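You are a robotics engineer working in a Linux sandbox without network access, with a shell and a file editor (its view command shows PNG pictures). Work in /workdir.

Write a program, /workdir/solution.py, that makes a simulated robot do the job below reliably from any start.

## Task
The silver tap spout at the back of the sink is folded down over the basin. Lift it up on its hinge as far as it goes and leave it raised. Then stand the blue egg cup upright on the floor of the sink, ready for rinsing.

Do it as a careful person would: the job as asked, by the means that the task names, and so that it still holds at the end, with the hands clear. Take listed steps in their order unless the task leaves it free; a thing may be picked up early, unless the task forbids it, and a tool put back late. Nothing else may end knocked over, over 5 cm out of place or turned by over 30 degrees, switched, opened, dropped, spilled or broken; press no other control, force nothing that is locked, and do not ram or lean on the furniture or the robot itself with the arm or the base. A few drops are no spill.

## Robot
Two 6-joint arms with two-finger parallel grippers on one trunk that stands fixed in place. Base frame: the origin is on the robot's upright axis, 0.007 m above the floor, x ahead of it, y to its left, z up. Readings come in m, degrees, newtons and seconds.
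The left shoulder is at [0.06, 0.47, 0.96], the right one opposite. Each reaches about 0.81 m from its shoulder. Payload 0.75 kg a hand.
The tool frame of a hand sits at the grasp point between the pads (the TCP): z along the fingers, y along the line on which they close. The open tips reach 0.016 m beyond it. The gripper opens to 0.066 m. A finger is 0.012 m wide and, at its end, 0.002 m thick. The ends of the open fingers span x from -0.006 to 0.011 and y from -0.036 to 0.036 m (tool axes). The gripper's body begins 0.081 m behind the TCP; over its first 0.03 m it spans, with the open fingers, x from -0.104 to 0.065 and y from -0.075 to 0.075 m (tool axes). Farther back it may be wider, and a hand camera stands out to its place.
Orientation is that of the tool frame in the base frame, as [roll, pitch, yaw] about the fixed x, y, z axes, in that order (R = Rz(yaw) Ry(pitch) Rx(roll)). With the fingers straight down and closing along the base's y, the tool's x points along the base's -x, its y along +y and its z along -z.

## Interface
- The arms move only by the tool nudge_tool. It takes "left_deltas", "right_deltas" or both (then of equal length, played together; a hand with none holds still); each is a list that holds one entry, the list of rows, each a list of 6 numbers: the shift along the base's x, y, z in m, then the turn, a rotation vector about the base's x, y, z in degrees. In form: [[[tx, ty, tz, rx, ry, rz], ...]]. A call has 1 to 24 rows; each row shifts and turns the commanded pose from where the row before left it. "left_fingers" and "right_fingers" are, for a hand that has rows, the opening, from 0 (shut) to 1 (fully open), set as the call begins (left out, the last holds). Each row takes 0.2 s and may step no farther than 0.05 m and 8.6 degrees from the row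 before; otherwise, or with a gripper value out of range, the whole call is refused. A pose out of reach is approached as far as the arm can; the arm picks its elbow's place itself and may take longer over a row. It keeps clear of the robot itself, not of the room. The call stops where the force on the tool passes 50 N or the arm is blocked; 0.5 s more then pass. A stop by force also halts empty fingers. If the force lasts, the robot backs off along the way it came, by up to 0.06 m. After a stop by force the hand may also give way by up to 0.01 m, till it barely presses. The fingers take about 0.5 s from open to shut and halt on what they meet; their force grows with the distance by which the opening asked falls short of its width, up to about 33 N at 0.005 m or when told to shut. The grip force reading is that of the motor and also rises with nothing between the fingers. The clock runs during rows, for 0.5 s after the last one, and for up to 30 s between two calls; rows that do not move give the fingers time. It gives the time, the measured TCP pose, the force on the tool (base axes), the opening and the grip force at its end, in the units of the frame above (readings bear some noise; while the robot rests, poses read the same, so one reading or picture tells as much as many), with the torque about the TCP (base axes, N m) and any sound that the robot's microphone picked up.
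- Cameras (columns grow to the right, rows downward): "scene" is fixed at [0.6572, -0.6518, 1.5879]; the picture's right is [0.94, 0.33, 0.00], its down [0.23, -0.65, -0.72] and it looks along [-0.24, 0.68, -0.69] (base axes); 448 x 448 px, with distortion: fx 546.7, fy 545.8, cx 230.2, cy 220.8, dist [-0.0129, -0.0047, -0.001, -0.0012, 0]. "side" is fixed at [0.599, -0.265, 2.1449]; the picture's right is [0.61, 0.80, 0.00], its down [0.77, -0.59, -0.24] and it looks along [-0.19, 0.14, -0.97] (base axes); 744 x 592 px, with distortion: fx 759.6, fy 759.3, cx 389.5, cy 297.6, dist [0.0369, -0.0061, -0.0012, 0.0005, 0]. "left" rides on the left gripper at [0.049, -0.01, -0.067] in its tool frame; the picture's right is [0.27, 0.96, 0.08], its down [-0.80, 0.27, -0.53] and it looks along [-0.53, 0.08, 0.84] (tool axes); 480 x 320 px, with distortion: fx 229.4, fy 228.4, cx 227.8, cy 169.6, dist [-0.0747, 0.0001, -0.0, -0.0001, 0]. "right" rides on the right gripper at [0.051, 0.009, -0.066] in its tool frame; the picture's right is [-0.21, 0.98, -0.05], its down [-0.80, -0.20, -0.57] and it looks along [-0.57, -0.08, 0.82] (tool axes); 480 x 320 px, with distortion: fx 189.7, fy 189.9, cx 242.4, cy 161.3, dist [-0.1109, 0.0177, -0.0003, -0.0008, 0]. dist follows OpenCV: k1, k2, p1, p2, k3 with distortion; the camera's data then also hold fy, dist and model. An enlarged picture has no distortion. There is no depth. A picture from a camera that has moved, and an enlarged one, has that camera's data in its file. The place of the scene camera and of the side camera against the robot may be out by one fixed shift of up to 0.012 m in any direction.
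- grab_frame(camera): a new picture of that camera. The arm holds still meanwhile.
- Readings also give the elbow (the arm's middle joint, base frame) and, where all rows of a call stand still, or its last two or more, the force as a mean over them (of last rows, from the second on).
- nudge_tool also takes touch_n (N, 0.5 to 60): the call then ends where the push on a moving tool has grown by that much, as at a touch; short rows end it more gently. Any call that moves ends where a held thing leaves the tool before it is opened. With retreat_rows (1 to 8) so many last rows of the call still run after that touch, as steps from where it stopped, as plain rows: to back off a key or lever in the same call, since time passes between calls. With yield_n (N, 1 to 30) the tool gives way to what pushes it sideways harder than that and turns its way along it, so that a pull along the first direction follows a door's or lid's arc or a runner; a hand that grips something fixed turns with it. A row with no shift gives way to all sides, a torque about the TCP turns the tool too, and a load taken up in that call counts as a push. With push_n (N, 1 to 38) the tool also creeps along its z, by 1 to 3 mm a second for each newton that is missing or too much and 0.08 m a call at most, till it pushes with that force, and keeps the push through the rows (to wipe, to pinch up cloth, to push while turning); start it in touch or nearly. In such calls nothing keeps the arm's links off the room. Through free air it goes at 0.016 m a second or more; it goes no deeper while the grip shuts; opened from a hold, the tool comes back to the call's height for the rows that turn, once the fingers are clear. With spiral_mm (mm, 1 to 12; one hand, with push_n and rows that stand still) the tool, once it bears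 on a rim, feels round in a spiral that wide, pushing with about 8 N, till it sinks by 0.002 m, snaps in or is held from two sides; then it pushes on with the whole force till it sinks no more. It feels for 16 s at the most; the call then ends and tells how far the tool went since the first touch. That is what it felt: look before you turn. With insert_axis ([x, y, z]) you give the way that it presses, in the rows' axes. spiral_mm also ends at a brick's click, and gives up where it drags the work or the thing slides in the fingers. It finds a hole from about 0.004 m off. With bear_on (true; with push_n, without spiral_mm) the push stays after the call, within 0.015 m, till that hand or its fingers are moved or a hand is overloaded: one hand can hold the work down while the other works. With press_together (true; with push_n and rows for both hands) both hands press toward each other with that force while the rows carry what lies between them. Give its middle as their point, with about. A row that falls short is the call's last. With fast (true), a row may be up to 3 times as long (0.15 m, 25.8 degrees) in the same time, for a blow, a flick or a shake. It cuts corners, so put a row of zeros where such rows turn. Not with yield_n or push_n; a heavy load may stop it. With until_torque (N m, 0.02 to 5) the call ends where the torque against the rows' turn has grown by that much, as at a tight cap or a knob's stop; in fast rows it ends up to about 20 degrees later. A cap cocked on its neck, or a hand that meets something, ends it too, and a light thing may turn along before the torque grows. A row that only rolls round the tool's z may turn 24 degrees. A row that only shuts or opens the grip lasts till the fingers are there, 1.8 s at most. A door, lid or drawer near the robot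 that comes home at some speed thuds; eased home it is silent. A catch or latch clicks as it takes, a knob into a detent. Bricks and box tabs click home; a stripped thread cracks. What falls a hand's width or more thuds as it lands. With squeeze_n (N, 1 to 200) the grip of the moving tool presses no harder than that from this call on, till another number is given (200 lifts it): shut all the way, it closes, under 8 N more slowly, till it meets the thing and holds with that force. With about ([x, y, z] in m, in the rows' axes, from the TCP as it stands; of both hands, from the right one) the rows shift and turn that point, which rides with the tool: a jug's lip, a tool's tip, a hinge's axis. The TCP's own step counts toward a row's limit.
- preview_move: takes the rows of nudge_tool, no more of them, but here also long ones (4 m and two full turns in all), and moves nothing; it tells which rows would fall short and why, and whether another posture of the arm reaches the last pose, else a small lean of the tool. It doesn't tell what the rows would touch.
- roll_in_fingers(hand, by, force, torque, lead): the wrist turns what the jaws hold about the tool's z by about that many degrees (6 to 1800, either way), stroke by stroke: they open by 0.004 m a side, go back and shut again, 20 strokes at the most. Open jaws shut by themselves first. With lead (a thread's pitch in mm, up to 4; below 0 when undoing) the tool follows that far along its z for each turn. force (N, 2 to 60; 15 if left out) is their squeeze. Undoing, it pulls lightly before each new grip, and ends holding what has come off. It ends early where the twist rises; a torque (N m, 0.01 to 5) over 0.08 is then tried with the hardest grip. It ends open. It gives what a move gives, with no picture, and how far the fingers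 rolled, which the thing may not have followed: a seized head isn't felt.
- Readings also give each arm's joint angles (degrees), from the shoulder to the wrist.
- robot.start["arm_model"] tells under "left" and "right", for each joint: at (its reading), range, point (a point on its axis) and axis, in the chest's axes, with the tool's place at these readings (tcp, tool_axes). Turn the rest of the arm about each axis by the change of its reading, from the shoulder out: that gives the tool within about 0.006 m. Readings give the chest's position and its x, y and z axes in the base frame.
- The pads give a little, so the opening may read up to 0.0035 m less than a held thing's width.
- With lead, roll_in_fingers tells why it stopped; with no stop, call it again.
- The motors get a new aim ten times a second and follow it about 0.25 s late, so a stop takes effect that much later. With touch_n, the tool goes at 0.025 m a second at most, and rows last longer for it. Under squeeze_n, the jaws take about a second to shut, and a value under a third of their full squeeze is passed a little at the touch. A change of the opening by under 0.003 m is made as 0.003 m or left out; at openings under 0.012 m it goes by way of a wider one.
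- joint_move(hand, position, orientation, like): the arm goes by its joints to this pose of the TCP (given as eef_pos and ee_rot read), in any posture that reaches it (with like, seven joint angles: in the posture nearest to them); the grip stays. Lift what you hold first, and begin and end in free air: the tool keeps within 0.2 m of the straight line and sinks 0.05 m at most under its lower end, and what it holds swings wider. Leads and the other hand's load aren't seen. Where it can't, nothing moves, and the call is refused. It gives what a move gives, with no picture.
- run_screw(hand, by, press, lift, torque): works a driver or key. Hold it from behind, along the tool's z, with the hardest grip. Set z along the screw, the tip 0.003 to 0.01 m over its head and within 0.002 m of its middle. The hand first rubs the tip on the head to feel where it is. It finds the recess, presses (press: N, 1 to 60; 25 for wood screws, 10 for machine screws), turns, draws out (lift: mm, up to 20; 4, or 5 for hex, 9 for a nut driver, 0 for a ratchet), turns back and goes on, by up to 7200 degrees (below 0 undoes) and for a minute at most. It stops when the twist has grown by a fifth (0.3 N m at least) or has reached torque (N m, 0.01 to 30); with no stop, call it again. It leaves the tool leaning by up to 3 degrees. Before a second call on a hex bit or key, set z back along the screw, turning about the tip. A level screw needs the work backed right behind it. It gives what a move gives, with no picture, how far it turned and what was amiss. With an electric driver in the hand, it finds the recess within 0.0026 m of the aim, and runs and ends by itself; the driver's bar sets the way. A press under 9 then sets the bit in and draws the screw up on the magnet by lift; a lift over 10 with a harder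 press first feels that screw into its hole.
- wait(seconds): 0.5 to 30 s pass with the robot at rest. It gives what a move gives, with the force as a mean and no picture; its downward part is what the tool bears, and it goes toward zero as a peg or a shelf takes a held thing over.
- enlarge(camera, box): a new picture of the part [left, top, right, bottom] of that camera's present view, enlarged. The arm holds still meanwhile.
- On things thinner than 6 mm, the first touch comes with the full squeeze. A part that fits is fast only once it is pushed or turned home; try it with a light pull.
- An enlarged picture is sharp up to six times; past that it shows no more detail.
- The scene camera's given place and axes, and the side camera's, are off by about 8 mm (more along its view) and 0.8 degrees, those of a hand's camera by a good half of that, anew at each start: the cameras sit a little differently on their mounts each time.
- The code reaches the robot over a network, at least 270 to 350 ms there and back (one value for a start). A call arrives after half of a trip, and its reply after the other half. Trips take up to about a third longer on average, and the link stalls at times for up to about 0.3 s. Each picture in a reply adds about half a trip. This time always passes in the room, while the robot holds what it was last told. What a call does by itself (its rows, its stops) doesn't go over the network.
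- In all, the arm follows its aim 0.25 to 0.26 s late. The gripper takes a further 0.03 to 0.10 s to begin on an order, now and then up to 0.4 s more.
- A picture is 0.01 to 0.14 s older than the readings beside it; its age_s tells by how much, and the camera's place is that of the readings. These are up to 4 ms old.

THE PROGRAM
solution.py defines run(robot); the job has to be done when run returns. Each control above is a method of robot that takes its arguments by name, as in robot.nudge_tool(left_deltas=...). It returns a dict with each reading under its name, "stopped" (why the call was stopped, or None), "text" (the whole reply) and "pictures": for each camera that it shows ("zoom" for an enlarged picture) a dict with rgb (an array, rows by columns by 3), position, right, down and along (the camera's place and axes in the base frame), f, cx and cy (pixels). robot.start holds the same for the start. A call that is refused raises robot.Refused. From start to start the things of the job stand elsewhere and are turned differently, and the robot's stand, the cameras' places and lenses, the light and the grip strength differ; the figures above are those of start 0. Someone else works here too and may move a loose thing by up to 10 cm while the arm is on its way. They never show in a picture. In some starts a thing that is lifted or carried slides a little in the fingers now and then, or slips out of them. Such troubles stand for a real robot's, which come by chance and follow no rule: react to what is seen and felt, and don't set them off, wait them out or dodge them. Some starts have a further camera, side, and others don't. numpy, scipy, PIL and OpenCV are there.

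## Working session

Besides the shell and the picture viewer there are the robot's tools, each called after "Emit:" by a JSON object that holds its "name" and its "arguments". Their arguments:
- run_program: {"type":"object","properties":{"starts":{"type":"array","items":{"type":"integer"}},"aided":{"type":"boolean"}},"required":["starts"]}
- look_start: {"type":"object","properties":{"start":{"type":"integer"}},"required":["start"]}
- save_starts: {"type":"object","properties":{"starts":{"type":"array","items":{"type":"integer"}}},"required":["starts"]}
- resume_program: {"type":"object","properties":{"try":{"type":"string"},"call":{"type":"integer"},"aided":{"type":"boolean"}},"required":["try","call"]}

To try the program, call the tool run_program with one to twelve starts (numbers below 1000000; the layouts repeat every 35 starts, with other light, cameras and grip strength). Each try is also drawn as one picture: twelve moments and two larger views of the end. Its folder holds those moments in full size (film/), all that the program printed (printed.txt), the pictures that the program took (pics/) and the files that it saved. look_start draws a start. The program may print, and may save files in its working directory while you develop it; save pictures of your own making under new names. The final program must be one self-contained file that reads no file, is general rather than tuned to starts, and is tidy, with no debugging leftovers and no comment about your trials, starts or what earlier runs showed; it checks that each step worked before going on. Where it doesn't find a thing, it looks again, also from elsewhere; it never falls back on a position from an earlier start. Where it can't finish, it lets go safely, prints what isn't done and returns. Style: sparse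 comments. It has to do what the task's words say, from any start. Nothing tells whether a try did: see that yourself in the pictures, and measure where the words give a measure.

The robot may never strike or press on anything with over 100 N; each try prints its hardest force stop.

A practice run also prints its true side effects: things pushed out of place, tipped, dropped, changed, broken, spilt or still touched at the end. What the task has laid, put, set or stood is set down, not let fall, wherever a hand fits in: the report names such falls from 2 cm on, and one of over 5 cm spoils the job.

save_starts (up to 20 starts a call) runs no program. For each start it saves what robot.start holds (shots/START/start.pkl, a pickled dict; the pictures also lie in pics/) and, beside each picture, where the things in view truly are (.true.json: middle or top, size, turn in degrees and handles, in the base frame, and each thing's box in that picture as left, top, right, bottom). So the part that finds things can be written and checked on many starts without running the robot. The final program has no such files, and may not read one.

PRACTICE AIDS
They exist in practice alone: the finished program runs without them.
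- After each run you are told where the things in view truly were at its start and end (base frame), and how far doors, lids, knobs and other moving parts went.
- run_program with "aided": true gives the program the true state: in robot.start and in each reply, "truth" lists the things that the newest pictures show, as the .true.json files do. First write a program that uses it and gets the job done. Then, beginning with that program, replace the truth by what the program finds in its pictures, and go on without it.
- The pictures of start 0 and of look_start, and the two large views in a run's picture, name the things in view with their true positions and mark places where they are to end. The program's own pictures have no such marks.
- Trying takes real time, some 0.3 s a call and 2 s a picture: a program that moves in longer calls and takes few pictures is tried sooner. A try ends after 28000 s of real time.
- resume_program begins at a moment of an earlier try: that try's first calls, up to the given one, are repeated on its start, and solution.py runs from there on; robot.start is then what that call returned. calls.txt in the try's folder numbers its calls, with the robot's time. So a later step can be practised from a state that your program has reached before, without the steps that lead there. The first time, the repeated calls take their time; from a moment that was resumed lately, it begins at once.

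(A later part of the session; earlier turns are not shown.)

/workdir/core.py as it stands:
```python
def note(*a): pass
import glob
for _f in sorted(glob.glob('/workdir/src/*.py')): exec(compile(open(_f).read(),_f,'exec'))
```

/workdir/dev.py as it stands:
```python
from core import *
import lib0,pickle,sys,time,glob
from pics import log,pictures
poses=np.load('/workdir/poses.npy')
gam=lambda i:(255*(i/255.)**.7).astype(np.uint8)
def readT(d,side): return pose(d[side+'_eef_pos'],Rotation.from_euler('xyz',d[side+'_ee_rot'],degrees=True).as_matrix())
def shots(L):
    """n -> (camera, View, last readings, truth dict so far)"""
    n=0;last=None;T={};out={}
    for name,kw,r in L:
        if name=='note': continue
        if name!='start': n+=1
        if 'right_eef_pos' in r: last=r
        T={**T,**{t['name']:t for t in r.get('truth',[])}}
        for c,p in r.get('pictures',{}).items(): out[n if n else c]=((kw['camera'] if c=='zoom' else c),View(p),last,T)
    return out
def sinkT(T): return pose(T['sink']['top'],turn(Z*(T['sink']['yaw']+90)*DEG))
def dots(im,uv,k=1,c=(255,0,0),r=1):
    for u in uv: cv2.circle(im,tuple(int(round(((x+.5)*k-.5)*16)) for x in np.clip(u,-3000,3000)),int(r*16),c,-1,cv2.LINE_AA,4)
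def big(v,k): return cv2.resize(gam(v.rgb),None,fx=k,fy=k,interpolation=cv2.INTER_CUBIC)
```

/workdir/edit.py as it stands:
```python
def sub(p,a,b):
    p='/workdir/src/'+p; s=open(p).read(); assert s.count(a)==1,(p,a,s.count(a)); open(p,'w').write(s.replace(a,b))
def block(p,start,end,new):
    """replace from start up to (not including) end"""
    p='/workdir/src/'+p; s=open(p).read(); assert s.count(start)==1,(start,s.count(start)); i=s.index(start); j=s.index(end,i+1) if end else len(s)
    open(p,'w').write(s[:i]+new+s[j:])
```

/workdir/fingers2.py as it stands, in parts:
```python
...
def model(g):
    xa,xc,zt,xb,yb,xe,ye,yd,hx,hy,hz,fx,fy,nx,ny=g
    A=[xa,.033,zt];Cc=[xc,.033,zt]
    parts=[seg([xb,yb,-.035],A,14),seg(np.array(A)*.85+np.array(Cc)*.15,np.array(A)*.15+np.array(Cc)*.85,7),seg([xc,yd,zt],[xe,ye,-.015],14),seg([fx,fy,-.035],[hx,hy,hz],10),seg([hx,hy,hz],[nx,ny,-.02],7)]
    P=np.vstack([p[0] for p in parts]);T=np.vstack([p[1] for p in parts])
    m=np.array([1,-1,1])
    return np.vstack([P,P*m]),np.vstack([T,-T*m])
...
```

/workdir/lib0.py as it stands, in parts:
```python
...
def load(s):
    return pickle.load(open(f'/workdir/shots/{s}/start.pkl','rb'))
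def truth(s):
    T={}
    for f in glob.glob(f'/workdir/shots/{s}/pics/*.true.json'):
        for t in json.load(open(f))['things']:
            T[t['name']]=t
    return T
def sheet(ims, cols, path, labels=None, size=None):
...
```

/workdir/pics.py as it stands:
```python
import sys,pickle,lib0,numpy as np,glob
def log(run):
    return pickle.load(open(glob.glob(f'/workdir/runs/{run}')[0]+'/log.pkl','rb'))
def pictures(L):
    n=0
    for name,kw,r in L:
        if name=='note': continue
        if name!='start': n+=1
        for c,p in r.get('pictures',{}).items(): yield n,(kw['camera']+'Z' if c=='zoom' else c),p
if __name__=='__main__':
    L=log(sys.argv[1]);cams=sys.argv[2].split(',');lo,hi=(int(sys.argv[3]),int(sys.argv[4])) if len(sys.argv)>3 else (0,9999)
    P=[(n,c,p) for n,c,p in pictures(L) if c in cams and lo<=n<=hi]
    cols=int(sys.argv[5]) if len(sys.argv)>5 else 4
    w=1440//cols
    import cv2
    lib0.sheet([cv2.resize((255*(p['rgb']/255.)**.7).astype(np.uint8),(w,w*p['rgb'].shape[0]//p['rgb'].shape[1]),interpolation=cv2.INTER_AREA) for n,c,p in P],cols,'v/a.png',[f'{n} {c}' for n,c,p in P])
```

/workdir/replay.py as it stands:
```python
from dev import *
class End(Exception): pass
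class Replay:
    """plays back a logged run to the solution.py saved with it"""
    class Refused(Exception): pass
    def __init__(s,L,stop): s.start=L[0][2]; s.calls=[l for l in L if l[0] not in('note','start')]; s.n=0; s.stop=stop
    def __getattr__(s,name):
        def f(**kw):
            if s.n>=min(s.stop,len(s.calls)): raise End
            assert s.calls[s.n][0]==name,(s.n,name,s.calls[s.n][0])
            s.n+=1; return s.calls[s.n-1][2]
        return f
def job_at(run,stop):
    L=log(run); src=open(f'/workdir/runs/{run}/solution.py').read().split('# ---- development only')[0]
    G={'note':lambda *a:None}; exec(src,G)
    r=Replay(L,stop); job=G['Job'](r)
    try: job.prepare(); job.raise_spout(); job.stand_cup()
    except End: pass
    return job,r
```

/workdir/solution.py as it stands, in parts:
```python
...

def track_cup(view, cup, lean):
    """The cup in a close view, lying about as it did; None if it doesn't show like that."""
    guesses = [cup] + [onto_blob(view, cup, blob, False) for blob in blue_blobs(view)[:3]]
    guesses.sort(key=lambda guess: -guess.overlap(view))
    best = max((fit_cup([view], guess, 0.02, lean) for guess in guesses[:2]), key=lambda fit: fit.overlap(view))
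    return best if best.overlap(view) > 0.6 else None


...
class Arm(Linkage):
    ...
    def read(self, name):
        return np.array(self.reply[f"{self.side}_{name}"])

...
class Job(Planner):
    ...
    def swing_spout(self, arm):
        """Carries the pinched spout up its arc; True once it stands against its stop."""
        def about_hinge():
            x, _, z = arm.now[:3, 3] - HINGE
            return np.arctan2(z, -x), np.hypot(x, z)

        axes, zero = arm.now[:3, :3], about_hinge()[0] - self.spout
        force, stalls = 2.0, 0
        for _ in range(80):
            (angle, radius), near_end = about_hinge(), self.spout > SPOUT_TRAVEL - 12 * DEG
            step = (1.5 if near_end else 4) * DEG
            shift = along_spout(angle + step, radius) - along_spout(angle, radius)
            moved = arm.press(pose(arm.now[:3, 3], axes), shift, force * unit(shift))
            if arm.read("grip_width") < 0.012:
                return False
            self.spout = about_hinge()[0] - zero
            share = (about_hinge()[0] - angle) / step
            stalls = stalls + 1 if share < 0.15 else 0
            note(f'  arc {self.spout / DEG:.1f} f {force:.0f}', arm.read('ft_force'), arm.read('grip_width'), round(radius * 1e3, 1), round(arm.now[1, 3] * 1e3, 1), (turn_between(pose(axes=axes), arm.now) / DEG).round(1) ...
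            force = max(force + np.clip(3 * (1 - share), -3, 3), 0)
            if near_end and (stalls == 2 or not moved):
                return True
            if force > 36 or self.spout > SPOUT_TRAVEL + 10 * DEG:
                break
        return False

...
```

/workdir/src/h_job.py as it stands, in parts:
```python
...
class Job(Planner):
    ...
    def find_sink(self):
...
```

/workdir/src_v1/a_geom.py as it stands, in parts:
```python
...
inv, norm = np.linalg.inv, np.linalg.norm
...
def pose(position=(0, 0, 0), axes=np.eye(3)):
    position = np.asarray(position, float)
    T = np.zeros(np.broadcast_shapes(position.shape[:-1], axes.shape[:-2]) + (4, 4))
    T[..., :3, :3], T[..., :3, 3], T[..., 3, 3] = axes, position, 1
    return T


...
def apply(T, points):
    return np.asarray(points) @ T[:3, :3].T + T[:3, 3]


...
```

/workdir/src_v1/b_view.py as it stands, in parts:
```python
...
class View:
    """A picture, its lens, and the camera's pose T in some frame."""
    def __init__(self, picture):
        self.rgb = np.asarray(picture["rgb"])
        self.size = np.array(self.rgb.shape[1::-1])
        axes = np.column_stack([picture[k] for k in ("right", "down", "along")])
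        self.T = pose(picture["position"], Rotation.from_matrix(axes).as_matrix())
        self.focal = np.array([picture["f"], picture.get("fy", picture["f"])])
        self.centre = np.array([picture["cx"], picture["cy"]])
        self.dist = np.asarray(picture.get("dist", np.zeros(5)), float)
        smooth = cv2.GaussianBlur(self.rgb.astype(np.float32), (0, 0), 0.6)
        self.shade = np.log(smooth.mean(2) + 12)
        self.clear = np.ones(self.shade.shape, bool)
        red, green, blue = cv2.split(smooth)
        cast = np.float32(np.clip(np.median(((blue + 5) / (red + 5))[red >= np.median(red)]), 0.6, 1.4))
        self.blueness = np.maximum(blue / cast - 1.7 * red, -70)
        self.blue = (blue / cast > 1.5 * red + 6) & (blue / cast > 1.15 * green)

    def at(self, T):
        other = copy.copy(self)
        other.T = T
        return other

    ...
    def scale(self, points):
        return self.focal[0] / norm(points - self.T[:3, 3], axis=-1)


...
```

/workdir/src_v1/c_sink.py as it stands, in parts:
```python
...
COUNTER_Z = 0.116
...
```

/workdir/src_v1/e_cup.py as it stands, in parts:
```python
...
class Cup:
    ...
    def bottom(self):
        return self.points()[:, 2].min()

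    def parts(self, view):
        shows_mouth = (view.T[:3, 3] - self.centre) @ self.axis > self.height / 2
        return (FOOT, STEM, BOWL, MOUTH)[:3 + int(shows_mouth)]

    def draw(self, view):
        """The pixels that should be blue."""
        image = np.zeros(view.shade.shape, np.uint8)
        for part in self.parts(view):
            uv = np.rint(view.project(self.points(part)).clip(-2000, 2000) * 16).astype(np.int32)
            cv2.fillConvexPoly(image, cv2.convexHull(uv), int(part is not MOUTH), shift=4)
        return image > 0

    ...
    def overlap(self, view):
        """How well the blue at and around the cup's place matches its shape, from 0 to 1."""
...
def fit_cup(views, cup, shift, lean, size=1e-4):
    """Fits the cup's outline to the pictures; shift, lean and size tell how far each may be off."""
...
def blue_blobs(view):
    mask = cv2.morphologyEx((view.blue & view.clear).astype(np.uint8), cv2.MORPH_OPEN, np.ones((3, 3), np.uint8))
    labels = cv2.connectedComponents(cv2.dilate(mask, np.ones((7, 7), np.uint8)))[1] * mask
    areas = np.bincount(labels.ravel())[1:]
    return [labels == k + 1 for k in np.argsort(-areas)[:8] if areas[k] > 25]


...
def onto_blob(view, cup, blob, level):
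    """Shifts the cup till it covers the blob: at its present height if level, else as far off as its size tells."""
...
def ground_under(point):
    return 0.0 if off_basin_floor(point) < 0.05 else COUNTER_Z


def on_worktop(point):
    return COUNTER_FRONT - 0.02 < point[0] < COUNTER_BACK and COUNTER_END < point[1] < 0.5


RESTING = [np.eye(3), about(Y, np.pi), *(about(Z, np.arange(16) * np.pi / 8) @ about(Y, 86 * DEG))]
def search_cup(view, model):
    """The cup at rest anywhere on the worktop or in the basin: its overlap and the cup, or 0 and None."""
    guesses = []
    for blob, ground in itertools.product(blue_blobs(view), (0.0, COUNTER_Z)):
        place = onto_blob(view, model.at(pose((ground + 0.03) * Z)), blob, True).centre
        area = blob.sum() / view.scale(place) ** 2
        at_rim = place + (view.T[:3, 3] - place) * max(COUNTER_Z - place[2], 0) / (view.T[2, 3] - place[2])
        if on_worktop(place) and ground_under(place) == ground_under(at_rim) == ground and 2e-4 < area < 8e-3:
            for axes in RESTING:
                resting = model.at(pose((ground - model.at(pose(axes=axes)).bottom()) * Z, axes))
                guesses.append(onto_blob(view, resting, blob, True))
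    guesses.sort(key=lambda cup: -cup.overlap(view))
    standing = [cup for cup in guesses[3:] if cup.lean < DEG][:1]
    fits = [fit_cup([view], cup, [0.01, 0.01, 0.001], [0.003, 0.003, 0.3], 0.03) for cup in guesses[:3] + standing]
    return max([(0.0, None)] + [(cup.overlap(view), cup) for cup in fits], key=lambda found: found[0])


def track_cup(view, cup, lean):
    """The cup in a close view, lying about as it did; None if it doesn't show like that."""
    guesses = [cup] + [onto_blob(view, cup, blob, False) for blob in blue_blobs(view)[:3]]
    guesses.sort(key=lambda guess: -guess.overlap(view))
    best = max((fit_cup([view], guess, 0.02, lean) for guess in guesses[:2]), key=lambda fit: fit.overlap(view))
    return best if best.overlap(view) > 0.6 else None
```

```bash
cd /workdir && cat > arcn.sh <<'E'
#!/bin/sh
for d in runs/$1*; do echo == $d; grep -h " arc \|ODD\|pinched\|spout seen\|tilt" $d/notes.txt | sed 's/  */ /g; s/.stopped.: .stopped in//; s/(right hand)//' | cut -c1-85; done
E
chmod +x arcn.sh; ./arcn.sh 014
```

```text
== runs/014_start12
[15] spout seen 1.0 2
[15] tilt 65.0
[20] pinched 5 0.0241
[22] arc -0.3 f 1 [ 0. 1.7 -12.5] 0.0241 130.1 -28.1 [0.6]
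[24] arc 1.8 f 3 [ -5.3 -3. -12.6] 0.0239 130.0 -27.9 [2.8]
[26] arc 5.5 f 4 [-15.3 -7.4 -10.3] 0.0241 130.0 -27.9 [7.1]
[28] arc 12.5 f 5 [-10.7 -5.7 -9.1] 0.0241 129.5 -28.0 [14.6]
[30] arc 17.7 f 3 [-8.2 -3.2 -8.3] 0.0241 128.7 -27.8 [20.2]
[32] arc 19.6 f 2 [ -5.1 -1.6 -10.6] 0.0241 128.7 -28.1 [22.4]
[34] arc 22.5 f 3 [ -5.3 1.6 -13.2] 0.0242 128.7 -28.0 [25.5]
[49] pinched 10 0.0239
[51] arc 2.1 f 1 [ 3.9 3.1 -12.4] 0.0238 130.8 -28.1 [3.1]
[53] arc 5.5 f 3 [ -0.9 -0.8 -13.5] 0.0238 130.6 -27.7 [6.9]
[55] arc 10.3 f 3 [ -6.3 -3.9 -12. ] 0.0238 130.8 -27.8 [12.3]
[57] arc 14.3 f 3 [ -2.6 0.2 -13.2] 0.0238 130.5 -28.1 [16.3]
[59] arc 18.0 f 3 [ -2.7 0.9 -11.5] 0.0239 130.8 -27.8 [20.4]
[61] arc 22.3 f 3 [ -7.1 -1.9 -11.6] 0.0241 130.7 -27.9 [25.4]
[74] pinched push [1.4567 1.6625] 0.0085
[76] ODD { row 5 : the force on the tool passed its limit at 72 N (the readings are f
[78] arc 5.7 f 1 [ 0.2 -0.2 -8.9] 0.006 189.1 -29.5 [0.0]
[80] arc 9.7 f 1 [-0.9 0.5 -8. ] 0.006 188.9 -30.0 [0.0]
[82] arc 13.9 f 1 [ 0.3 0.3 -8.1] 0.006 188.2 -31.0 [0.0]
[84] arc 18.0 f 1 [ 0.3 1.1 -6.8] 0.006 188.5 -31.2 [0.0]
[86] arc 21.9 f 1 [-0.1 0.7 -7.6] 0.006 187.7 -31.9 [0.0]
[88] arc 25.7 f 1 [-0.2 1.4 -7.8] 0.006 186.6 -33.8 [0.0]
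[90] arc 30.1 f 1 [-13.8 -10.9 -0.1] 0.006 187.1 -34.7 [0.0]
[92] arc 34.7 f 1 [-14.1 -10.6 -0.3] 0.006 186.9 -36.2 [0.0]
[94] arc 38.7 f 1 [-14.1 -12.1 -0.7] 0.006 186.2 -37.0 [0.0]
[96] arc 42.4 f 1 [-14.5 -12. -1.5] 0.006 184.2 -38.1 [0.0]
[98] arc 46.3 f 1 [-14.3 -13. -1.3] 0.006 181.9 -38.2 [0.0]
[100] arc 50.5 f 1 [-16.6 -13.3 -3. ] 0.006 181.6 -39.5 [0.0]
[102] arc 54.1 f 1 [-17.1 -14.4 -2.6] 0.006 181.5 -40.5 [0.0]
[104] arc 57.9 f 1 [-18.3 -13.8 -3.5] 0.006 180.3 -41.3 [0.0]
[106] arc 61.8 f 1 [-19.3 -14.8 -4.3] 0.006 178.8 -43.8 [0.0]
== runs/014_start21
[15] spout seen 0.0 2
[15] tilt 72.5
[20] pinched 5 0.0263
[22] arc -0.4 f 1 [ 5.5 3.8 -14.2] 0.0259 130.2 -28.8 [0.0]
[24] arc -0.3 f 4 [ -2.2 -0.3 -14.4] 0.0259 130.3 -28.8 [0.2]
[26] arc 0.7 f 6 [ 5.7 4.7 -18.2] 0.0259 130.0 -28.6 [1.2]
[28] arc 3.0 f 8 [ 2.6 1.7 -19.2] 0.0263 128.7 -28.8 [3.5]
[30] arc 5.9 f 9 [ 7.1 6.4 -21.4] 0.0266 126.3 -29.2 [6.1]
[32] arc 9.7 f 10 [ 11.9 8.8 -23.1] 0.027 123.2 -29.9 [8.9]
[34] arc 13.8 f 10 [ 7.7 7.3 -23.4] 0.0274 119.7 -30.2 [10.3]
[36] arc 19.8 f 10 [ 11.3 8.3 -22.3] 0.0266 116.4 -30.6 [12.5]
[37] ODD { row 1 : the held thing left the tool; the commanded pose is now the measur
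[38] arc 37.6 f 8 [ 3.8 2.8 -0.9] 0.0 113.4 -33.1 [12.5]
[56] pinched 10 0.0259
[58] arc 0.3 f 1 [ 6.4 2.5 -8.1] 0.0259 128.9 -28.4 [0.3]
[60] arc 0.5 f 3 [ 4.5 3. -11.2] 0.0259 129.2 -28.5 [0.5]
[62] arc 0.9 f 6 [ -0.3 1.5 -17.3] 0.0259 129.3 -28.5 [1.2]
[64] arc 1.8 f 8 [ -0.9 3.6 -19.5] 0.0263 129.0 -28.5 [2.0]
[66] arc 3.7 f 10 [ 3.2 6.5 -23.5] 0.0263 127.8 -28.8 [4.1]
[68] arc 6.4 f 11 [ 5.1 7.2 -26.1] 0.0266 126.2 -29.1 [7.0]
[70] arc 9.4 f 12 [ 8.3 9.7 -28.7] 0.0266 123.4 -29.3 [10.1]
[72] arc 14.3 f 13 [ 9.8 11.2 -26.5] 0.027 120.3 -30.0 [15.1]
[74] arc 20.7 f 12 [ 10. 10.4 -24.5] 0.0266 117.0 -30.0 [21.6]
[87] pinched push [1.0751 1.2764] 0.0086
[94] ODD { row 2 : the force on the tool passed its limit at 50 N (the readings are f
[96] arc 5.1 f 1 [ 1.7 2.1 -7.6] 0.0086 152.3 -27.3 [0.0]
[98] arc 9.7 f 2 [ 1.4 0.7 -8.6] 0.0086 150.9 -27.7 [0.0]
[100] arc 13.6 f 2 [ 0.9 1.2 -7.9] 0.0086 149.5 -28.4 [0.0]
[102] arc 18.1 f 2 [ 1.5 2.5 -8.3] 0.0086 149.5 -29.7 [0.0]
[104] arc 21.7 f 2 [ 2.2 1.9 -8.2] 0.0086 149.6 -31.3 [0.0]
[106] arc 26.2 f 2 [-7. -3.3 -3.2] 0.0086 148.6 -32.3 [0.0]
[108] arc 31.0 f 2 [-16.4 -9.5 2.3] 0.0086 148.3 -33.6 [0.0]
[110] arc 34.9 f 1 [-16.5 -10.6 1.1] 0.0086 149.2 -34.5 [0.0]
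[112] arc 38.9 f 1 [-16.9 -9.3 2.3] 0.0086 149.1 -35.4 [0.0]
[114] arc 42.6 f 1 [-19.4 -10.3 1.1] 0.0086 148.9 -35.4 [0.0]
[116] arc 46.4 f 1 [-19.5 -11.5 0.4] 0.0086 148.9 -36.0 [0.0]
[118] arc 50.2 f 1 [-20.2 -12.2 -0.3] 0.0086 148.8 -36.8 [0.0]
[120] arc 54.2 f 2 [-22.9 -13.8 -0.2] 0.0086 148.8 -38.3 [0.0]
[122] arc 57.9 f 2 [-23.2 -13.1 -1.5] 0.0086 148.7 -40.0 [0.0]
[124] arc 61.6 f 2 [-24.7 -14.7 -3. ] 0.0086 148.8 -41.6 [0.0]
== runs/014_start22
[15] spout seen 0.0 2
[15] tilt 75.0
[21] pinched 5 0.0261
[23] arc -0.2 f 1 [ 3.7 0.9 -12.9] 0.0261 130.1 -28.5 [0.0]
[25] arc -0.1 f 3 [ 1.9 0.6 -15.5] 0.0261 130.4 -28.4 [0.0]
[27] arc 0.0 f 6 [ 1.1 3.9 -18.3] 0.0261 130.4 -28.2 [0.1]
[29] arc 2.6 f 8 [ 3.8 3.1 -20.1] 0.027 130.3 -28.7 [0.2]
[31] arc 7.7 f 9 [ 10.1 7.6 -20.7] 0.0267 127.4 -29.5 [0.2]
[32] ODD { row 1 : the held thing left the tool; the commanded pose is now the measur
[33] arc 27.0 f 8 [-1.2 -1.5 -1.2] 0.0 121.8 -25.7 [0.2]
[49] pinched 10 0.0261
[51] arc 0.1 f 1 [ 12.4 10.7 -10. ] 0.0261 131.8 -28.3 [0.0]
[53] arc 0.2 f 3 [ 5.8 2.1 -11.3] 0.0261 132.5 -28.4 [0.1]
[55] arc 0.6 f 6 [ -1.3 -4.2 -12.5] 0.0267 132.6 -28.5 [0.2]
[57] arc 1.1 f 8 [ -1.4 0.9 -21.8] 0.0267 133.0 -28.3 [0.2]
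[59] arc 2.5 f 10 [ 1.3 2.4 -26. ] 0.027 132.4 -28.5 [0.3]
[61] arc 5.8 f 12 [ 3.2 5.3 -27.4] 0.027 130.8 -28.5 [0.4]
[62] ODD { row 2 : the held thing left the tool; the commanded pose is now the measur
[63] arc 34.1 f 12 [-5.6 -5.8 0.3] 0.0 127.3 -27.4 [0.5]
[78] pinched push [1.6858 1.8935] 0.0081
[87] arc 3.3 f 1 [20.3 26.9 19.8] 0.0104 152.9 -30.6 [0.0]
[89] arc 1.3 f 3 [ 5. 15.4 18.6] 0.009 153.7 -46.2 [0.0]
[91] arc -12.9 f 6 [6.7 6.6 0.2] 0.0081 155.2 -84.7 [0.0]
[93] arc -19.0 f 9 [ 4.4 10.7 10.6] 0.0081 161.3 -103.5 [0.0]
[94] ODD { row 2 : the force on the tool passed its limit at 50 N (the readings are f
```

```bash
cd /workdir; for d in runs/009_* runs/010_* runs/013_*; do echo ${d#runs/} $(grep "cup afar" $d/notes.txt | sed 's/.*afar [0-9.]* \[ *//; s/\].*//' | awk '{printf "(%d,%d) ", $1*1000,$2*1000}') $(grep "cup near" $d/notes.txt | head -1 | sed 's/.*near ([0-9.]*, array(\[ *//; s/\].*//; s/,//g' | awk '{printf "near (%d,%d) ", $1*1000,$2*1000}'); done; python3 pics.py 014_start21 right 89 99 2; python3 - <<'E'
from dev import *
S=shots(log('014_start21'));print([k for k in S if isinstance(k,int)][-20:])
S2=shots(log('014_start22'));S3=shots(log('014_start12'))
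lib0.sheet([big(S[96][1],1.3),big(S[22][1],1.3),big(S2[87][1],1.3),big(S3[78][1],1.3)],2,'v/a.png')
E
```

```text
009_start1 (-197,197) near (-196,193)
009_start10 (-157,232) near (-109,245)
009_start11 (-150,234) near (-149,232)
009_start14 (-147,238) near (-151,236)
009_start2 (-172,238) near (-171,238)
009_start26 (-193,200) near (-192,201)
009_start4 (-164,232) near (-164,232)
009_start5 (-151,241) near (-151,239)
009_start6 (-176,251) near (-174,249)
009_start7 (-171,227) near (-169,226)
009_start8 (-184,243) near (-182,239)
009_start9 (-178,217) near (-178,217)
010_start12 (-136,231) (-136,231) near (-134,232)
010_start13 (-156,252) (-156,252) near (-155,252)
010_start15 (-187,238) (-187,238) near (-187,236)
010_start16 (-187,233) (-187,233) near (-185,232)
010_start17 (-170,219) (-170,219) near (-170,217)
010_start18 (-125,250) (-124,250) near (-122,250)
010_start19 (-180,234) (-179,232) near (-178,233)
010_start20 (-174,240) (-173,239) near (-173,241)
010_start21 (-100,239) (-100,240) near (-100,240)
010_start22 (-163,257)
010_start23 (-147,226) (-146,223) near (-144,225)
010_start24 (-161,225) (-161,225) near (-136,244)
013_start12 (-136,231) (-136,231) near (-180,233)
013_start21 (-100,239) (-100,240) (-12,-60) near (-149,244)
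013_start22 (-163,257) (-163,257) near (-161,256)
013_start7 (-171,227) (-129,247) near (-128,246)
[68, 70, 72, 74, 85, 96, 98, 100, 102, 104, 106, 108, 110, 112, 114, 116, 118, 120, 122, 124]
```

View /workdir/v/a.png

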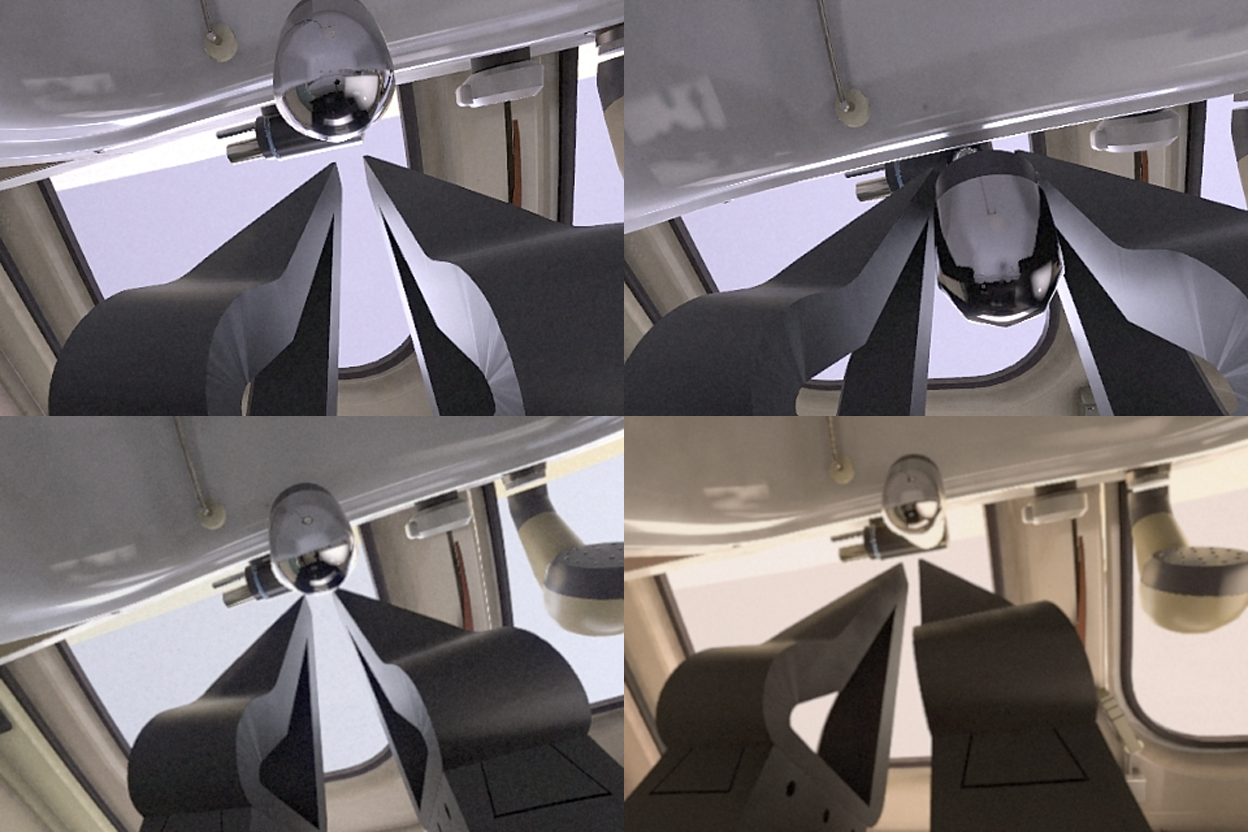

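```bash
cd /workdir; awk -F'[][]' '$2>75' runs/013_start21/notes.txt | grep -v "route\|move r 1 " | sed 's/  */ /g; s/array//g' | cut -c1-130
```

```text
[76] cup afar 0.87 [-0.1004 0.2407 0.1454] [-0. 0. 1.] 0.047400302568022926 0.05872013238665446
[76] grasp 1.11 [ 0.49 0.51 -0.71]
[78] move r 25 [-0.1409 0.1994 0.219 ] err [-1.1 -0.5 1.3] [-0. -0.2 -0.1] q [53. 29. 77. -3. 30. 9.]
[79] cup near (0.82, ([-0.1492, 0.2448, 0.1486]), ([-0.01, -0.01, 1. ]), ([-48.7, 4.1, 3.3]))
[82] move r 11 [-0.1749 0.1646 0.2649] err [ 0.5 0.9 -3.4] [-0.2 0.1 -0.1] q [53. 17. 86. -3. 32. 9.]
[82] grasp 1.09 [ 0.42 0.5 -0.76]
[83] move r 5 [-0.1838 0.2025 0.228 ] err [-0.8 -1.9 3.1] [ 0.2 -0.1 0.1] q [56. 25. 80. -0. 35. 7.]
[84] cup near (0.86, ([-0.1478, 0.2456, 0.1469]), ([0.01, 0. , 1. ]), ([ 1.4, 0.8, -1.7]))
[85] move r 6 [-0.1676 0.2244 0.1961] err [-0.7 1.6 -0.7] [0.1 0. 0.2] q [56. 32. 74. -0. 33. 6.]
[86] cup near (0.88, ([-0.1485, 0.2448, 0.1473]), ([0.01, 0.01, 1. ]), ([-0.7, -0.9, 0.3]))
[87] move r 7 [-0.1454 0.2471 0.1606] err [1.2 0.1 1.2] [ 0.1 0.1 -0.2] q [56. 41. 65. -0. 33. 7.]
[88] cup near (0.91, ([-0.1489, 0.2447, 0.1487]), ([0.01, 0.01, 1. ]), ([-0.4, -0.1, 1.4]))
[91] move r 4 [-0.1438 0.2482 0.1842] err [ 0.9 0.1 -5.3] [-0.4 0.4 -0.2] q [56. 40. 62. 0. 38. 6.]
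[92] held 0.0396 (0.94, ([12.6, -0.3, 5.9]), 42, 0.01)
[92] stand 1.12 [0.0022 0.0649 0.0424] [ 0.33 0.59 -0.74]
[93] move r 21 [0.0001 0.0633 0.0806] err [-2.1 -1.7 3.2] [ 0.3 -0.2 0.6] q [ 27. 49. 67. 46. 37. -64.]
[94] held 0.041 (0.9, ([14.8, 0.5, 11.9]), 16, -0.05)
[94] stand 1.13 [-0.0317 0.0474 0.0457] [ 0.17 0.21 -0.96]
[95] move r 10 [-0.0301 0.0478 0.0805] err [ 1.6 0.4 -0.3] [ 0.1 -0.5 -0.3] q [ 33. 51. 53. 9. 61. -21.]
[96] held 0.0396 (0.69, ([15.9, 0.7, 10.1]), 12, -0.04)
[96] stand 1.17 [-0.0087 -0.0526 0.0433] [ 0.16 0.14 -0.98]
[97] move r 8 [-0.0112 -0.0531 0.0761] err [-2.6 -0.5 -2.2] [-0.2 0.6 0. ] q [ 24. 48. 59. 7. 62. -21.]
[98] held 0.0396 None
[99] move r 4 [-0.0093 -0.0539 0.0554] err [-0.7 -1.3 1.1] [ 0. 0.3 -0.3] q [ 24. 50. 60. 7. 59. -21.]
[100] held 0.0389 (0.73, ([16.2, 0.1, 9.4]), 14, 0.0)
[101] lower 11.1 [-7.5 -2.7 3.6]
[102] lower 8.7 [-8.7 -3.4 3.3]
[103] lower 5.3 [-6.8 -2.9 4.1]
[104] lower 4.3 [3.3 1.4 5.2]
[105] lower 1.8 [8.8 3.8 7.7]
[106] lower 1.8 [-18.1 -8.9 9. ]
[107] lower 2.0 [ 0.1 -0.2 9.2]
[108] lower 1.7 [ 7.5 3.2 12.7]
[112] move r 11 [-0.0144 -0.0601 0.1121] err [2.1 1.7 0.7] [ 0.1 -0.7 0. ] q [ 23. 42. 64. 7. 61. -21.]
[113] cup near None
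[117] move r 26 [-0.4524 -0.1921 0.3669] err [1.5 1.2 0.7] [ 0.2 -0.1 0.2] q [ 41. -41. 112. 2. 109. 2.]
[121] cup afar 0.82 [-0.0122 -0.0609 0.0294] [-0. -0. 1.] 0.04735980441776363 0.05851946162852463
[121] grasp 0.98 [ 0.33 0.11 -0.94]
[123] move r 24 [-0.0391 -0.072 0.1222] err [-0.8 -2. 1.9] [-0.1 0.3 -0.3] q [25. 32. 81. 1. 47. 6.]
[124] cup near (0.8, ([-0.0137, -0.0601, 0.03 ]), ([-0., -0., 1.]), ([-1.5, 0.8, 0.6]))
[125] move r 5 [-0.0292 -0.0643 0.0881] err [-0.8 0.9 -0. ] [-0.1 -0.3 -0.2] q [25. 37. 80. 1. 43. 6.]
[126] cup near (0.83, ([-0.0144, -0.0601, 0.0318]), ([-0., -0., 1.]), ([-0.7, 0.1, 1.8]))
[127] move r 7 [-0.0116 -0.059 0.0424] err [ 1.1 0.6 -0.5] [-0. -0. 0.2] q [25. 45. 75. 1. 41. 6.]
[128] cup near (0.87, ([-0.0138, -0.0602, 0.0313]), ([ 0., -0., 1.]), ([ 0.6, -0.1, -0.5]))
[131] move r 4 [-0.0123 -0.0585 0.0673] err [-1.5 -0. -3.7] [ 0.1 0.3 -0. ] q [25. 42. 74. 2. 44. 5.]
[132] held 0.04 (0.94, ([ 7.7, -0.1, 8.6]), 20, 0.0)
[132] stand 1.12 [-0.017 0.063 0.04 ] [ 0.26 0.23 -0.94]
[133] move r 11 [-0.0173 0.0615 0.0787] err [-0.3 -1.5 3.7] [-0. -0.1 -0.3] q [ 34. 53. 52. 7. 56. -10.]
[134] held 0.0392 (0.94, ([8.2, 0.1, 8. ]), 19, -0.0)
[135] move r 5 [-0.0172 0.0637 0.0496] err [-0.3 0.7 -1.4] [0.1 0.2 0.1] q [ 34. 55. 52. 7. 53. -11.]
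[136] held 0.0392 (0.96, ([ 8. , -0.1, 8.1]), 19, -0.0)
[137] lower 5.7 [-0.5 -0.2 3. ]
[138] lower 3.4 [1.6 1.4 4.3]
[139] lower 3.1 [-0.2 0.4 6. ]
[140] lower 3.1 [-1.2 -0.1 7.7]
[141] lower 2.7 [-15.3 -9.9 9.6]
[145] move r 10 [-0.0329 0.0493 0.1073] err [ 0.8 0.6 -0.6] [-0.1 -0.1 -0. ] q [ 34. 45. 60. 7. 54. -11.]
[146] cup near (0.84, ([-0.0187, 0.0617, 0.0322]), ([-0.01, -0. , 1. ]), ([ 0.2, -0.3, -0.4]))
[148] move r 26 [-0.4524 -0.1931 0.3684] err [1.5 0.2 2.2] [ 0.2 -0.4 0.3] q [ 41. -42. 112. 2. 109. 2.]
```

```bash
cd /workdir && python3 - <<'E'
from dev import *
S=shots(log('013_start21'))
ims=[]
for n in (94,98,113):
    v=S[n][1]; ims+=[gam(v.rgb),np.where(v.blue[...,None],[255,0,0],gam(v.rgb)).astype(np.uint8)]
lib0.sheet(ims,2,'v/a.png')
E
```

```text
(no output)
```

View /workdir/v/a.png

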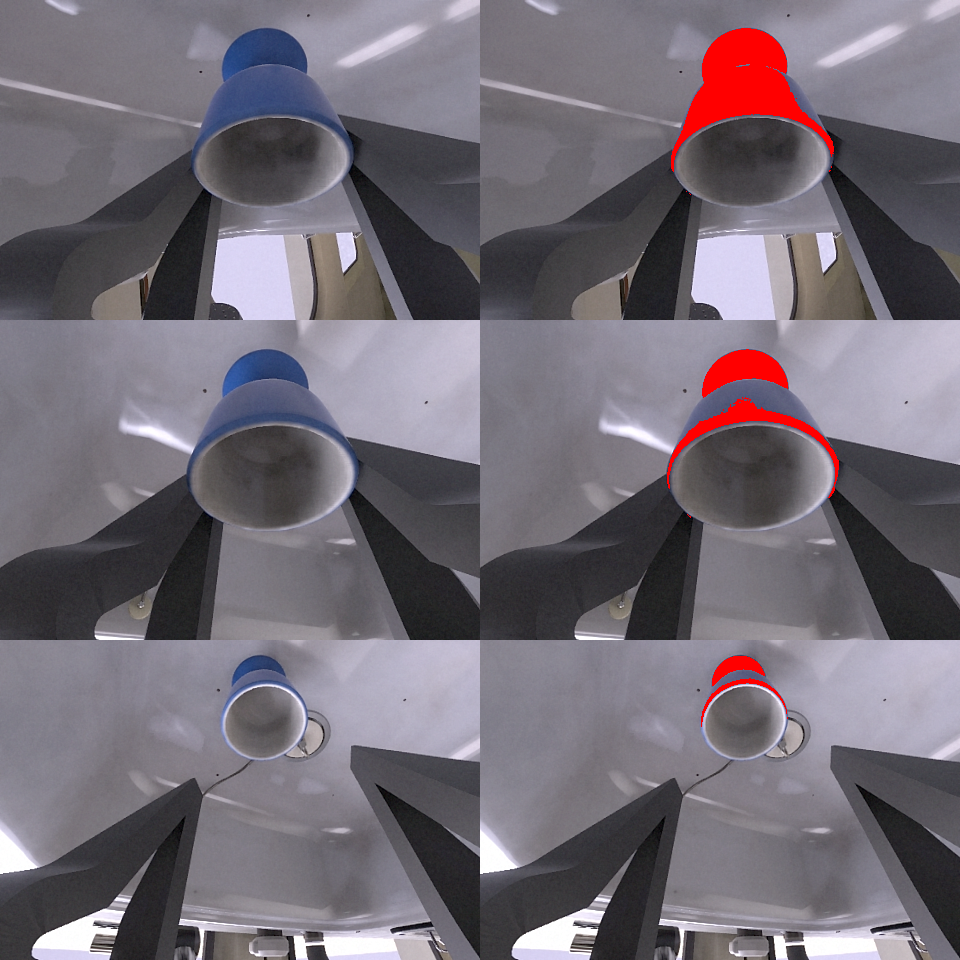

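```bash
cd /workdir && cat core.py && cat > collect.py <<'E'
# collect.py RUN... : replays runs, saves every track_cup call (pixels, pose, prior, result) to tracks/RUN.pkl
from replay import *
import os
os.makedirs('tracks',exist_ok=True)
for pat in sys.argv[1:]:
  for d in sorted(glob.glob(f'runs/{pat}*')):
    run=os.path.basename(d)
    if os.path.exists(f'tracks/{run}.pkl'): continue
    L=log(run); src=open(f'{d}/solution.py').read().split('# ---- development only')[0]
    G={'note':lambda *a:None}; exec(src,G); out=[]; tc=G['track_cup']; r=Replay(L,9999)
    G['true_spout']=lambda robot: robot.grab_frame() if 'truth' in robot.start else ''
    def spy(view,cup,lean):
        c=tc(view,cup,lean); out.append((dict(rgb=view.rgb,position=view.T[:3,3],right=view.T[:3,0],down=view.T[:3,1],along=view.T[:3,2],f=view.focal[0],fy=view.focal[1],cx=view.centre[0],cy=view.centre[1],dist=view.dist),view.clear,(cup.T,cup.radius,cup.height),lean,c and (c.T,c.radius,c.height),r.n)); return c
    G['track_cup']=spy; G['print']=lambda *a:None
    try: G['run'](r)
    except End: pass
    except Exception as e: print(run,repr(e))
    pickle.dump(out,open(f'tracks/{run}.pkl','wb'))
E
(timeout 550 python3 collect.py 009 012 & timeout 550 python3 collect.py 010 013; wait); ls tracks | wc -l
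```

```text
def note(*a): pass
import glob
for _f in sorted(glob.glob('/workdir/src/*.py')): exec(compile(open(_f).read(),_f,'exec'))
32
```

```bash
cd /workdir && cat > t.py <<'E'
from dev import *
import os
R=[];names=[]
def masks(v):
    sm=cv2.GaussianBlur(v.rgb.astype(np.float32),(0,0),.6);red,green,blue=cv2.split(sm)
    cast=np.float32(np.clip(np.median(((blue+5)/(red+5))[red>=np.median(red)]),.6,1.4));b=blue/cast
    out=[v.blue]
    for k,c in((1.35,5),(1.25,5),(1.2,4),(1.15,4)):
        out.append((b>k*red+c)&(b>1.08*green))
    return out
for f in sorted(glob.glob('tracks/*.pkl')):
    for p,clear,prior,lean,res,n in pickle.load(open(f,'rb')):
        v=View(p);v.clear=clear;c=Cup(*(res or prior));row=[]
        d=cv2.dilate(c.draw(v).astype(np.uint8),np.ones((25,25),np.uint8))==0
        for m in masks(v):
            v.blue=m;row.append((c.overlap(v),(cv2.morphologyEx((m&clear).astype(np.uint8),cv2.MORPH_OPEN,np.ones((3,3),np.uint8))&d).sum()))
        R.append(row);names.append((f[7:-4],n))
R=np.array(R);print(len(R))
print(np.percentile(R[...,0],[0,1,5,25,50,90],axis=0).round(2));print(np.percentile(R[...,1],[50,90,99,100],axis=0).round())
for i in np.argsort(R[:,2,0])[:8]: print(names[i],R[i,:,0].round(2))
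E
python3 t.py
```

```text
234
[[0.53 0.73 0.82 0.7  0.7 ]
 [0.7  0.85 0.87 0.84 0.81]
 [0.83 0.87 0.89 0.89 0.87]
 [0.87 0.9  0.92 0.92 0.91]
 [0.9  0.93 0.94 0.95 0.94]
 [0.96 0.97 0.97 0.98 0.98]]
[[   0.    0.    0.    0.    0.]
 [   0.    0.    0.   30. 3847.]
 [   0.   16.   43. 6429. 9078.]
 [   0.   19.  139. 8029. 9478.]]
('013_start21', 113) [0.55 0.78 0.82 0.82 0.81]
('013_start21', 124) [0.8  0.85 0.86 0.88 0.88]
('013_start21', 79) [0.82 0.85 0.87 0.87 0.87]
('009_start4', 50) [0.82 0.85 0.87 0.89 0.9 ]
('013_start21', 146) [0.84 0.86 0.88 0.89 0.89]
('013_start21', 126) [0.83 0.86 0.88 0.89 0.89]
('010_start24', 92) [0.82 0.86 0.88 0.89 0.9 ]
('009_start14', 48) [0.81 0.87 0.88 0.89 0.88]
```

```bash
cd /workdir && cat > far.py <<'E'
from dev import *
import os
def cams():
    if os.path.exists('cams.pkl'): return pickle.load(open('cams.pkl','rb'))
    C={(s,c):find_sink(View(lib0.load(s)['pictures'][c]))[1].T for s in range(40) for c in('scene','side')}
    pickle.dump(C,open('cams.pkl','wb'));return C
if __name__=='__main__':
  C=cams()
  for c in('scene','side'):
    R=[]
    for s in range(40):
        v=View(lib0.load(s)['pictures'][c]).at(C[s,c]);T=lib0.truth(s)
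        o,cup=search_cup(v,Cup(pose()))
        if 'egg cup' not in T: continue
        e=norm((cup.centre-apply(inv(sinkT(T)),T['egg cup']['centre']))[:2]) if cup else 9
        R.append((s,o,e,len(blue_blobs(v))))
    R=np.array(R);print(c,np.percentile(R[:,1],[0,10,50]).round(2),'blobs',R[:,3].mean().round(1),R[:,3].max(),'bad',R[R[:,2]>.02].round(2).tolist())
E
python3 far.py; python3 - <<'E'
from edit import *
sub('b_view.py',"(blue / cast > 1.5 * red + 6) & (blue / cast > 1.15 * green)","(blue / cast > 1.28 * red + 5) & (blue / cast > 1.1 * green)")
E
python3 far.py
```

```text
scene [0.48 0.76 0.8 ] blobs 2.0 6.0 bad []
side [0.   0.   0.62] blobs 2.3 8.0 bad [[1.0, 0.11, 0.03, 2.0], [4.0, 0.0, 9.0, 8.0], [14.0, 0.0, 9.0, 1.0], [19.0, 0.0, 9.0, 3.0], [20.0, 0.0, 9.0, 2.0], [21.0, 0.0, 9.0, 3.0], [25.0, 0.0, 9.0, 2.0], [26.0, 0.11, 0.02, 1.0], [27.0, 0.0, 9.0, 1.0], [30.0, 0.0, 9.0, 3.0], [38.0, 0.11, 0.03, 3.0]]
scene [0.25 0.78 0.82] blobs 2.8 7.0 bad [[10.0, 0.25, 0.22, 4.0]]
side [0.   0.13 0.67] blobs 4.2 8.0 bad [[14.0, 0.0, 9.0, 6.0], [20.0, 0.12, 0.03, 7.0], [21.0, 0.15, 0.19, 8.0], [25.0, 0.13, 0.17, 7.0], [27.0, 0.0, 9.0, 3.0], [30.0, 0.08, 0.49, 4.0]]
```

```bash
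cd /workdir && python3 - <<'E'
from dev import *
ims=[]
for s,c in ((10,'scene'),(4,'side'),(21,'side')):
    v=View(lib0.load(s)['pictures'][c]); ims+=[cv2.resize(np.where(v.blue[...,None],[255,0,0],gam(v.rgb)).astype(np.uint8),(448,448) if c=='scene' else (563,448),interpolation=cv2.INTER_AREA)]
cv2.imwrite('v/a.png',np.hstack(ims)[...,::-1])
E
```

```text
(no output)
```

View /workdir/v/a.png

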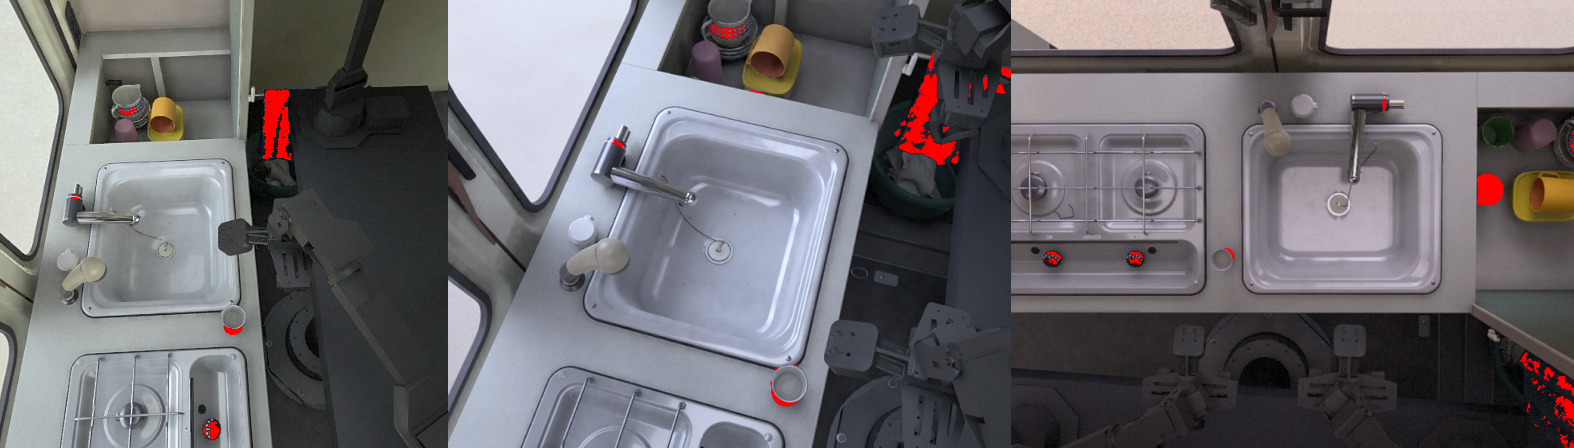

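```bash
cd /workdir && python3 - <<'E'
from edit import *
sub('b_view.py',"(blue / cast > 1.28 * red + 5) & (blue / cast > 1.1 * green)","(blue / cast > 1.17 * red + 14) & (blue / cast > 1.1 * green)")
block('e_cup.py',"    guesses = []\n    for blob, ground","    return max([(0.0, None)]","""    fits = []
    for blob, ground in itertools.product(blue_blobs(view), (0.0, COUNTER_Z)):
        place = onto_blob(view, model.at(pose((ground + 0.03) * Z)), blob, True).centre
        area = blob.sum() / view.scale(place) ** 2
        at_rim = place + (view.T[:3, 3] - place) * max(COUNTER_Z - place[2], 0) / (view.T[2, 3] - place[2])
        if on_worktop(place) and ground_under(place) == ground_under(at_rim) == ground and 1e-4 < area < 8e-3:
            standing, *fallen = [onto_blob(view, model.resting(axes, ground), blob, True) for axes in RESTING]
            for guess in standing, max(fallen, key=lambda cup: cup.overlap(view)):
                fits.append(fit_cup([view], guess, [0.01, 0.01, 0.001], [0.003, 0.003, 0.3], 0.03))
""")
sub('e_cup.py',"    def parts(self, view):","""    def resting(self, axes, ground):
        return self.at(pose((ground - self.at(pose(axes=axes)).bottom()) * Z, axes))

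    def parts(self, view):""")
E
python3 far.py
cat > trk.py <<'E'
from dev import *
R=[];names=[]
for f in sorted(glob.glob('tracks/*.pkl')):
    for p,clear,prior,lean,res,n in pickle.load(open(f,'rb')):
        v=View(p);v.clear=clear;c=track_cup(v,Cup(*prior),lean)
        R.append((c.overlap(v) if c else 0,norm(c.centre-Cup(*(res or prior)).centre)*1e3 if c else 99));names.append((f[7:-4],n))
R=np.array(R);print(len(R),np.percentile(R[:,0],[0,1,5,25,50,90]).round(2),np.percentile(R[:,1],[50,90,100]).round(1))
for i in np.argsort(R[:,0])[:4]: print(names[i],R[i].round(2))
E
python3 trk.py
```

```text
scene [0.55 0.77 0.81] blobs 2.0 5.0 bad []
side [0.   0.1  0.66] blobs 3.1 5.0 bad [[14.0, 0.09, 0.5, 3.0], [20.0, 0.13, 0.03, 4.0], [25.0, 0.1, 0.03, 3.0], [26.0, 0.16, 0.02, 2.0], [27.0, 0.0, 9.0, 2.0], [30.0, 0.07, 0.49, 4.0], [38.0, 0.16, 0.03, 3.0]]
234 [0.67 0.79 0.83 0.88 0.91 0.96] [0.1 0.3 1.9]
('009_start8', 54) [0.67 0.05]
('010_start19', 72) [0.74 0.16]
('013_start21', 98) [0.79 0.15]
('010_start18', 70) [0.79 0.05]
```

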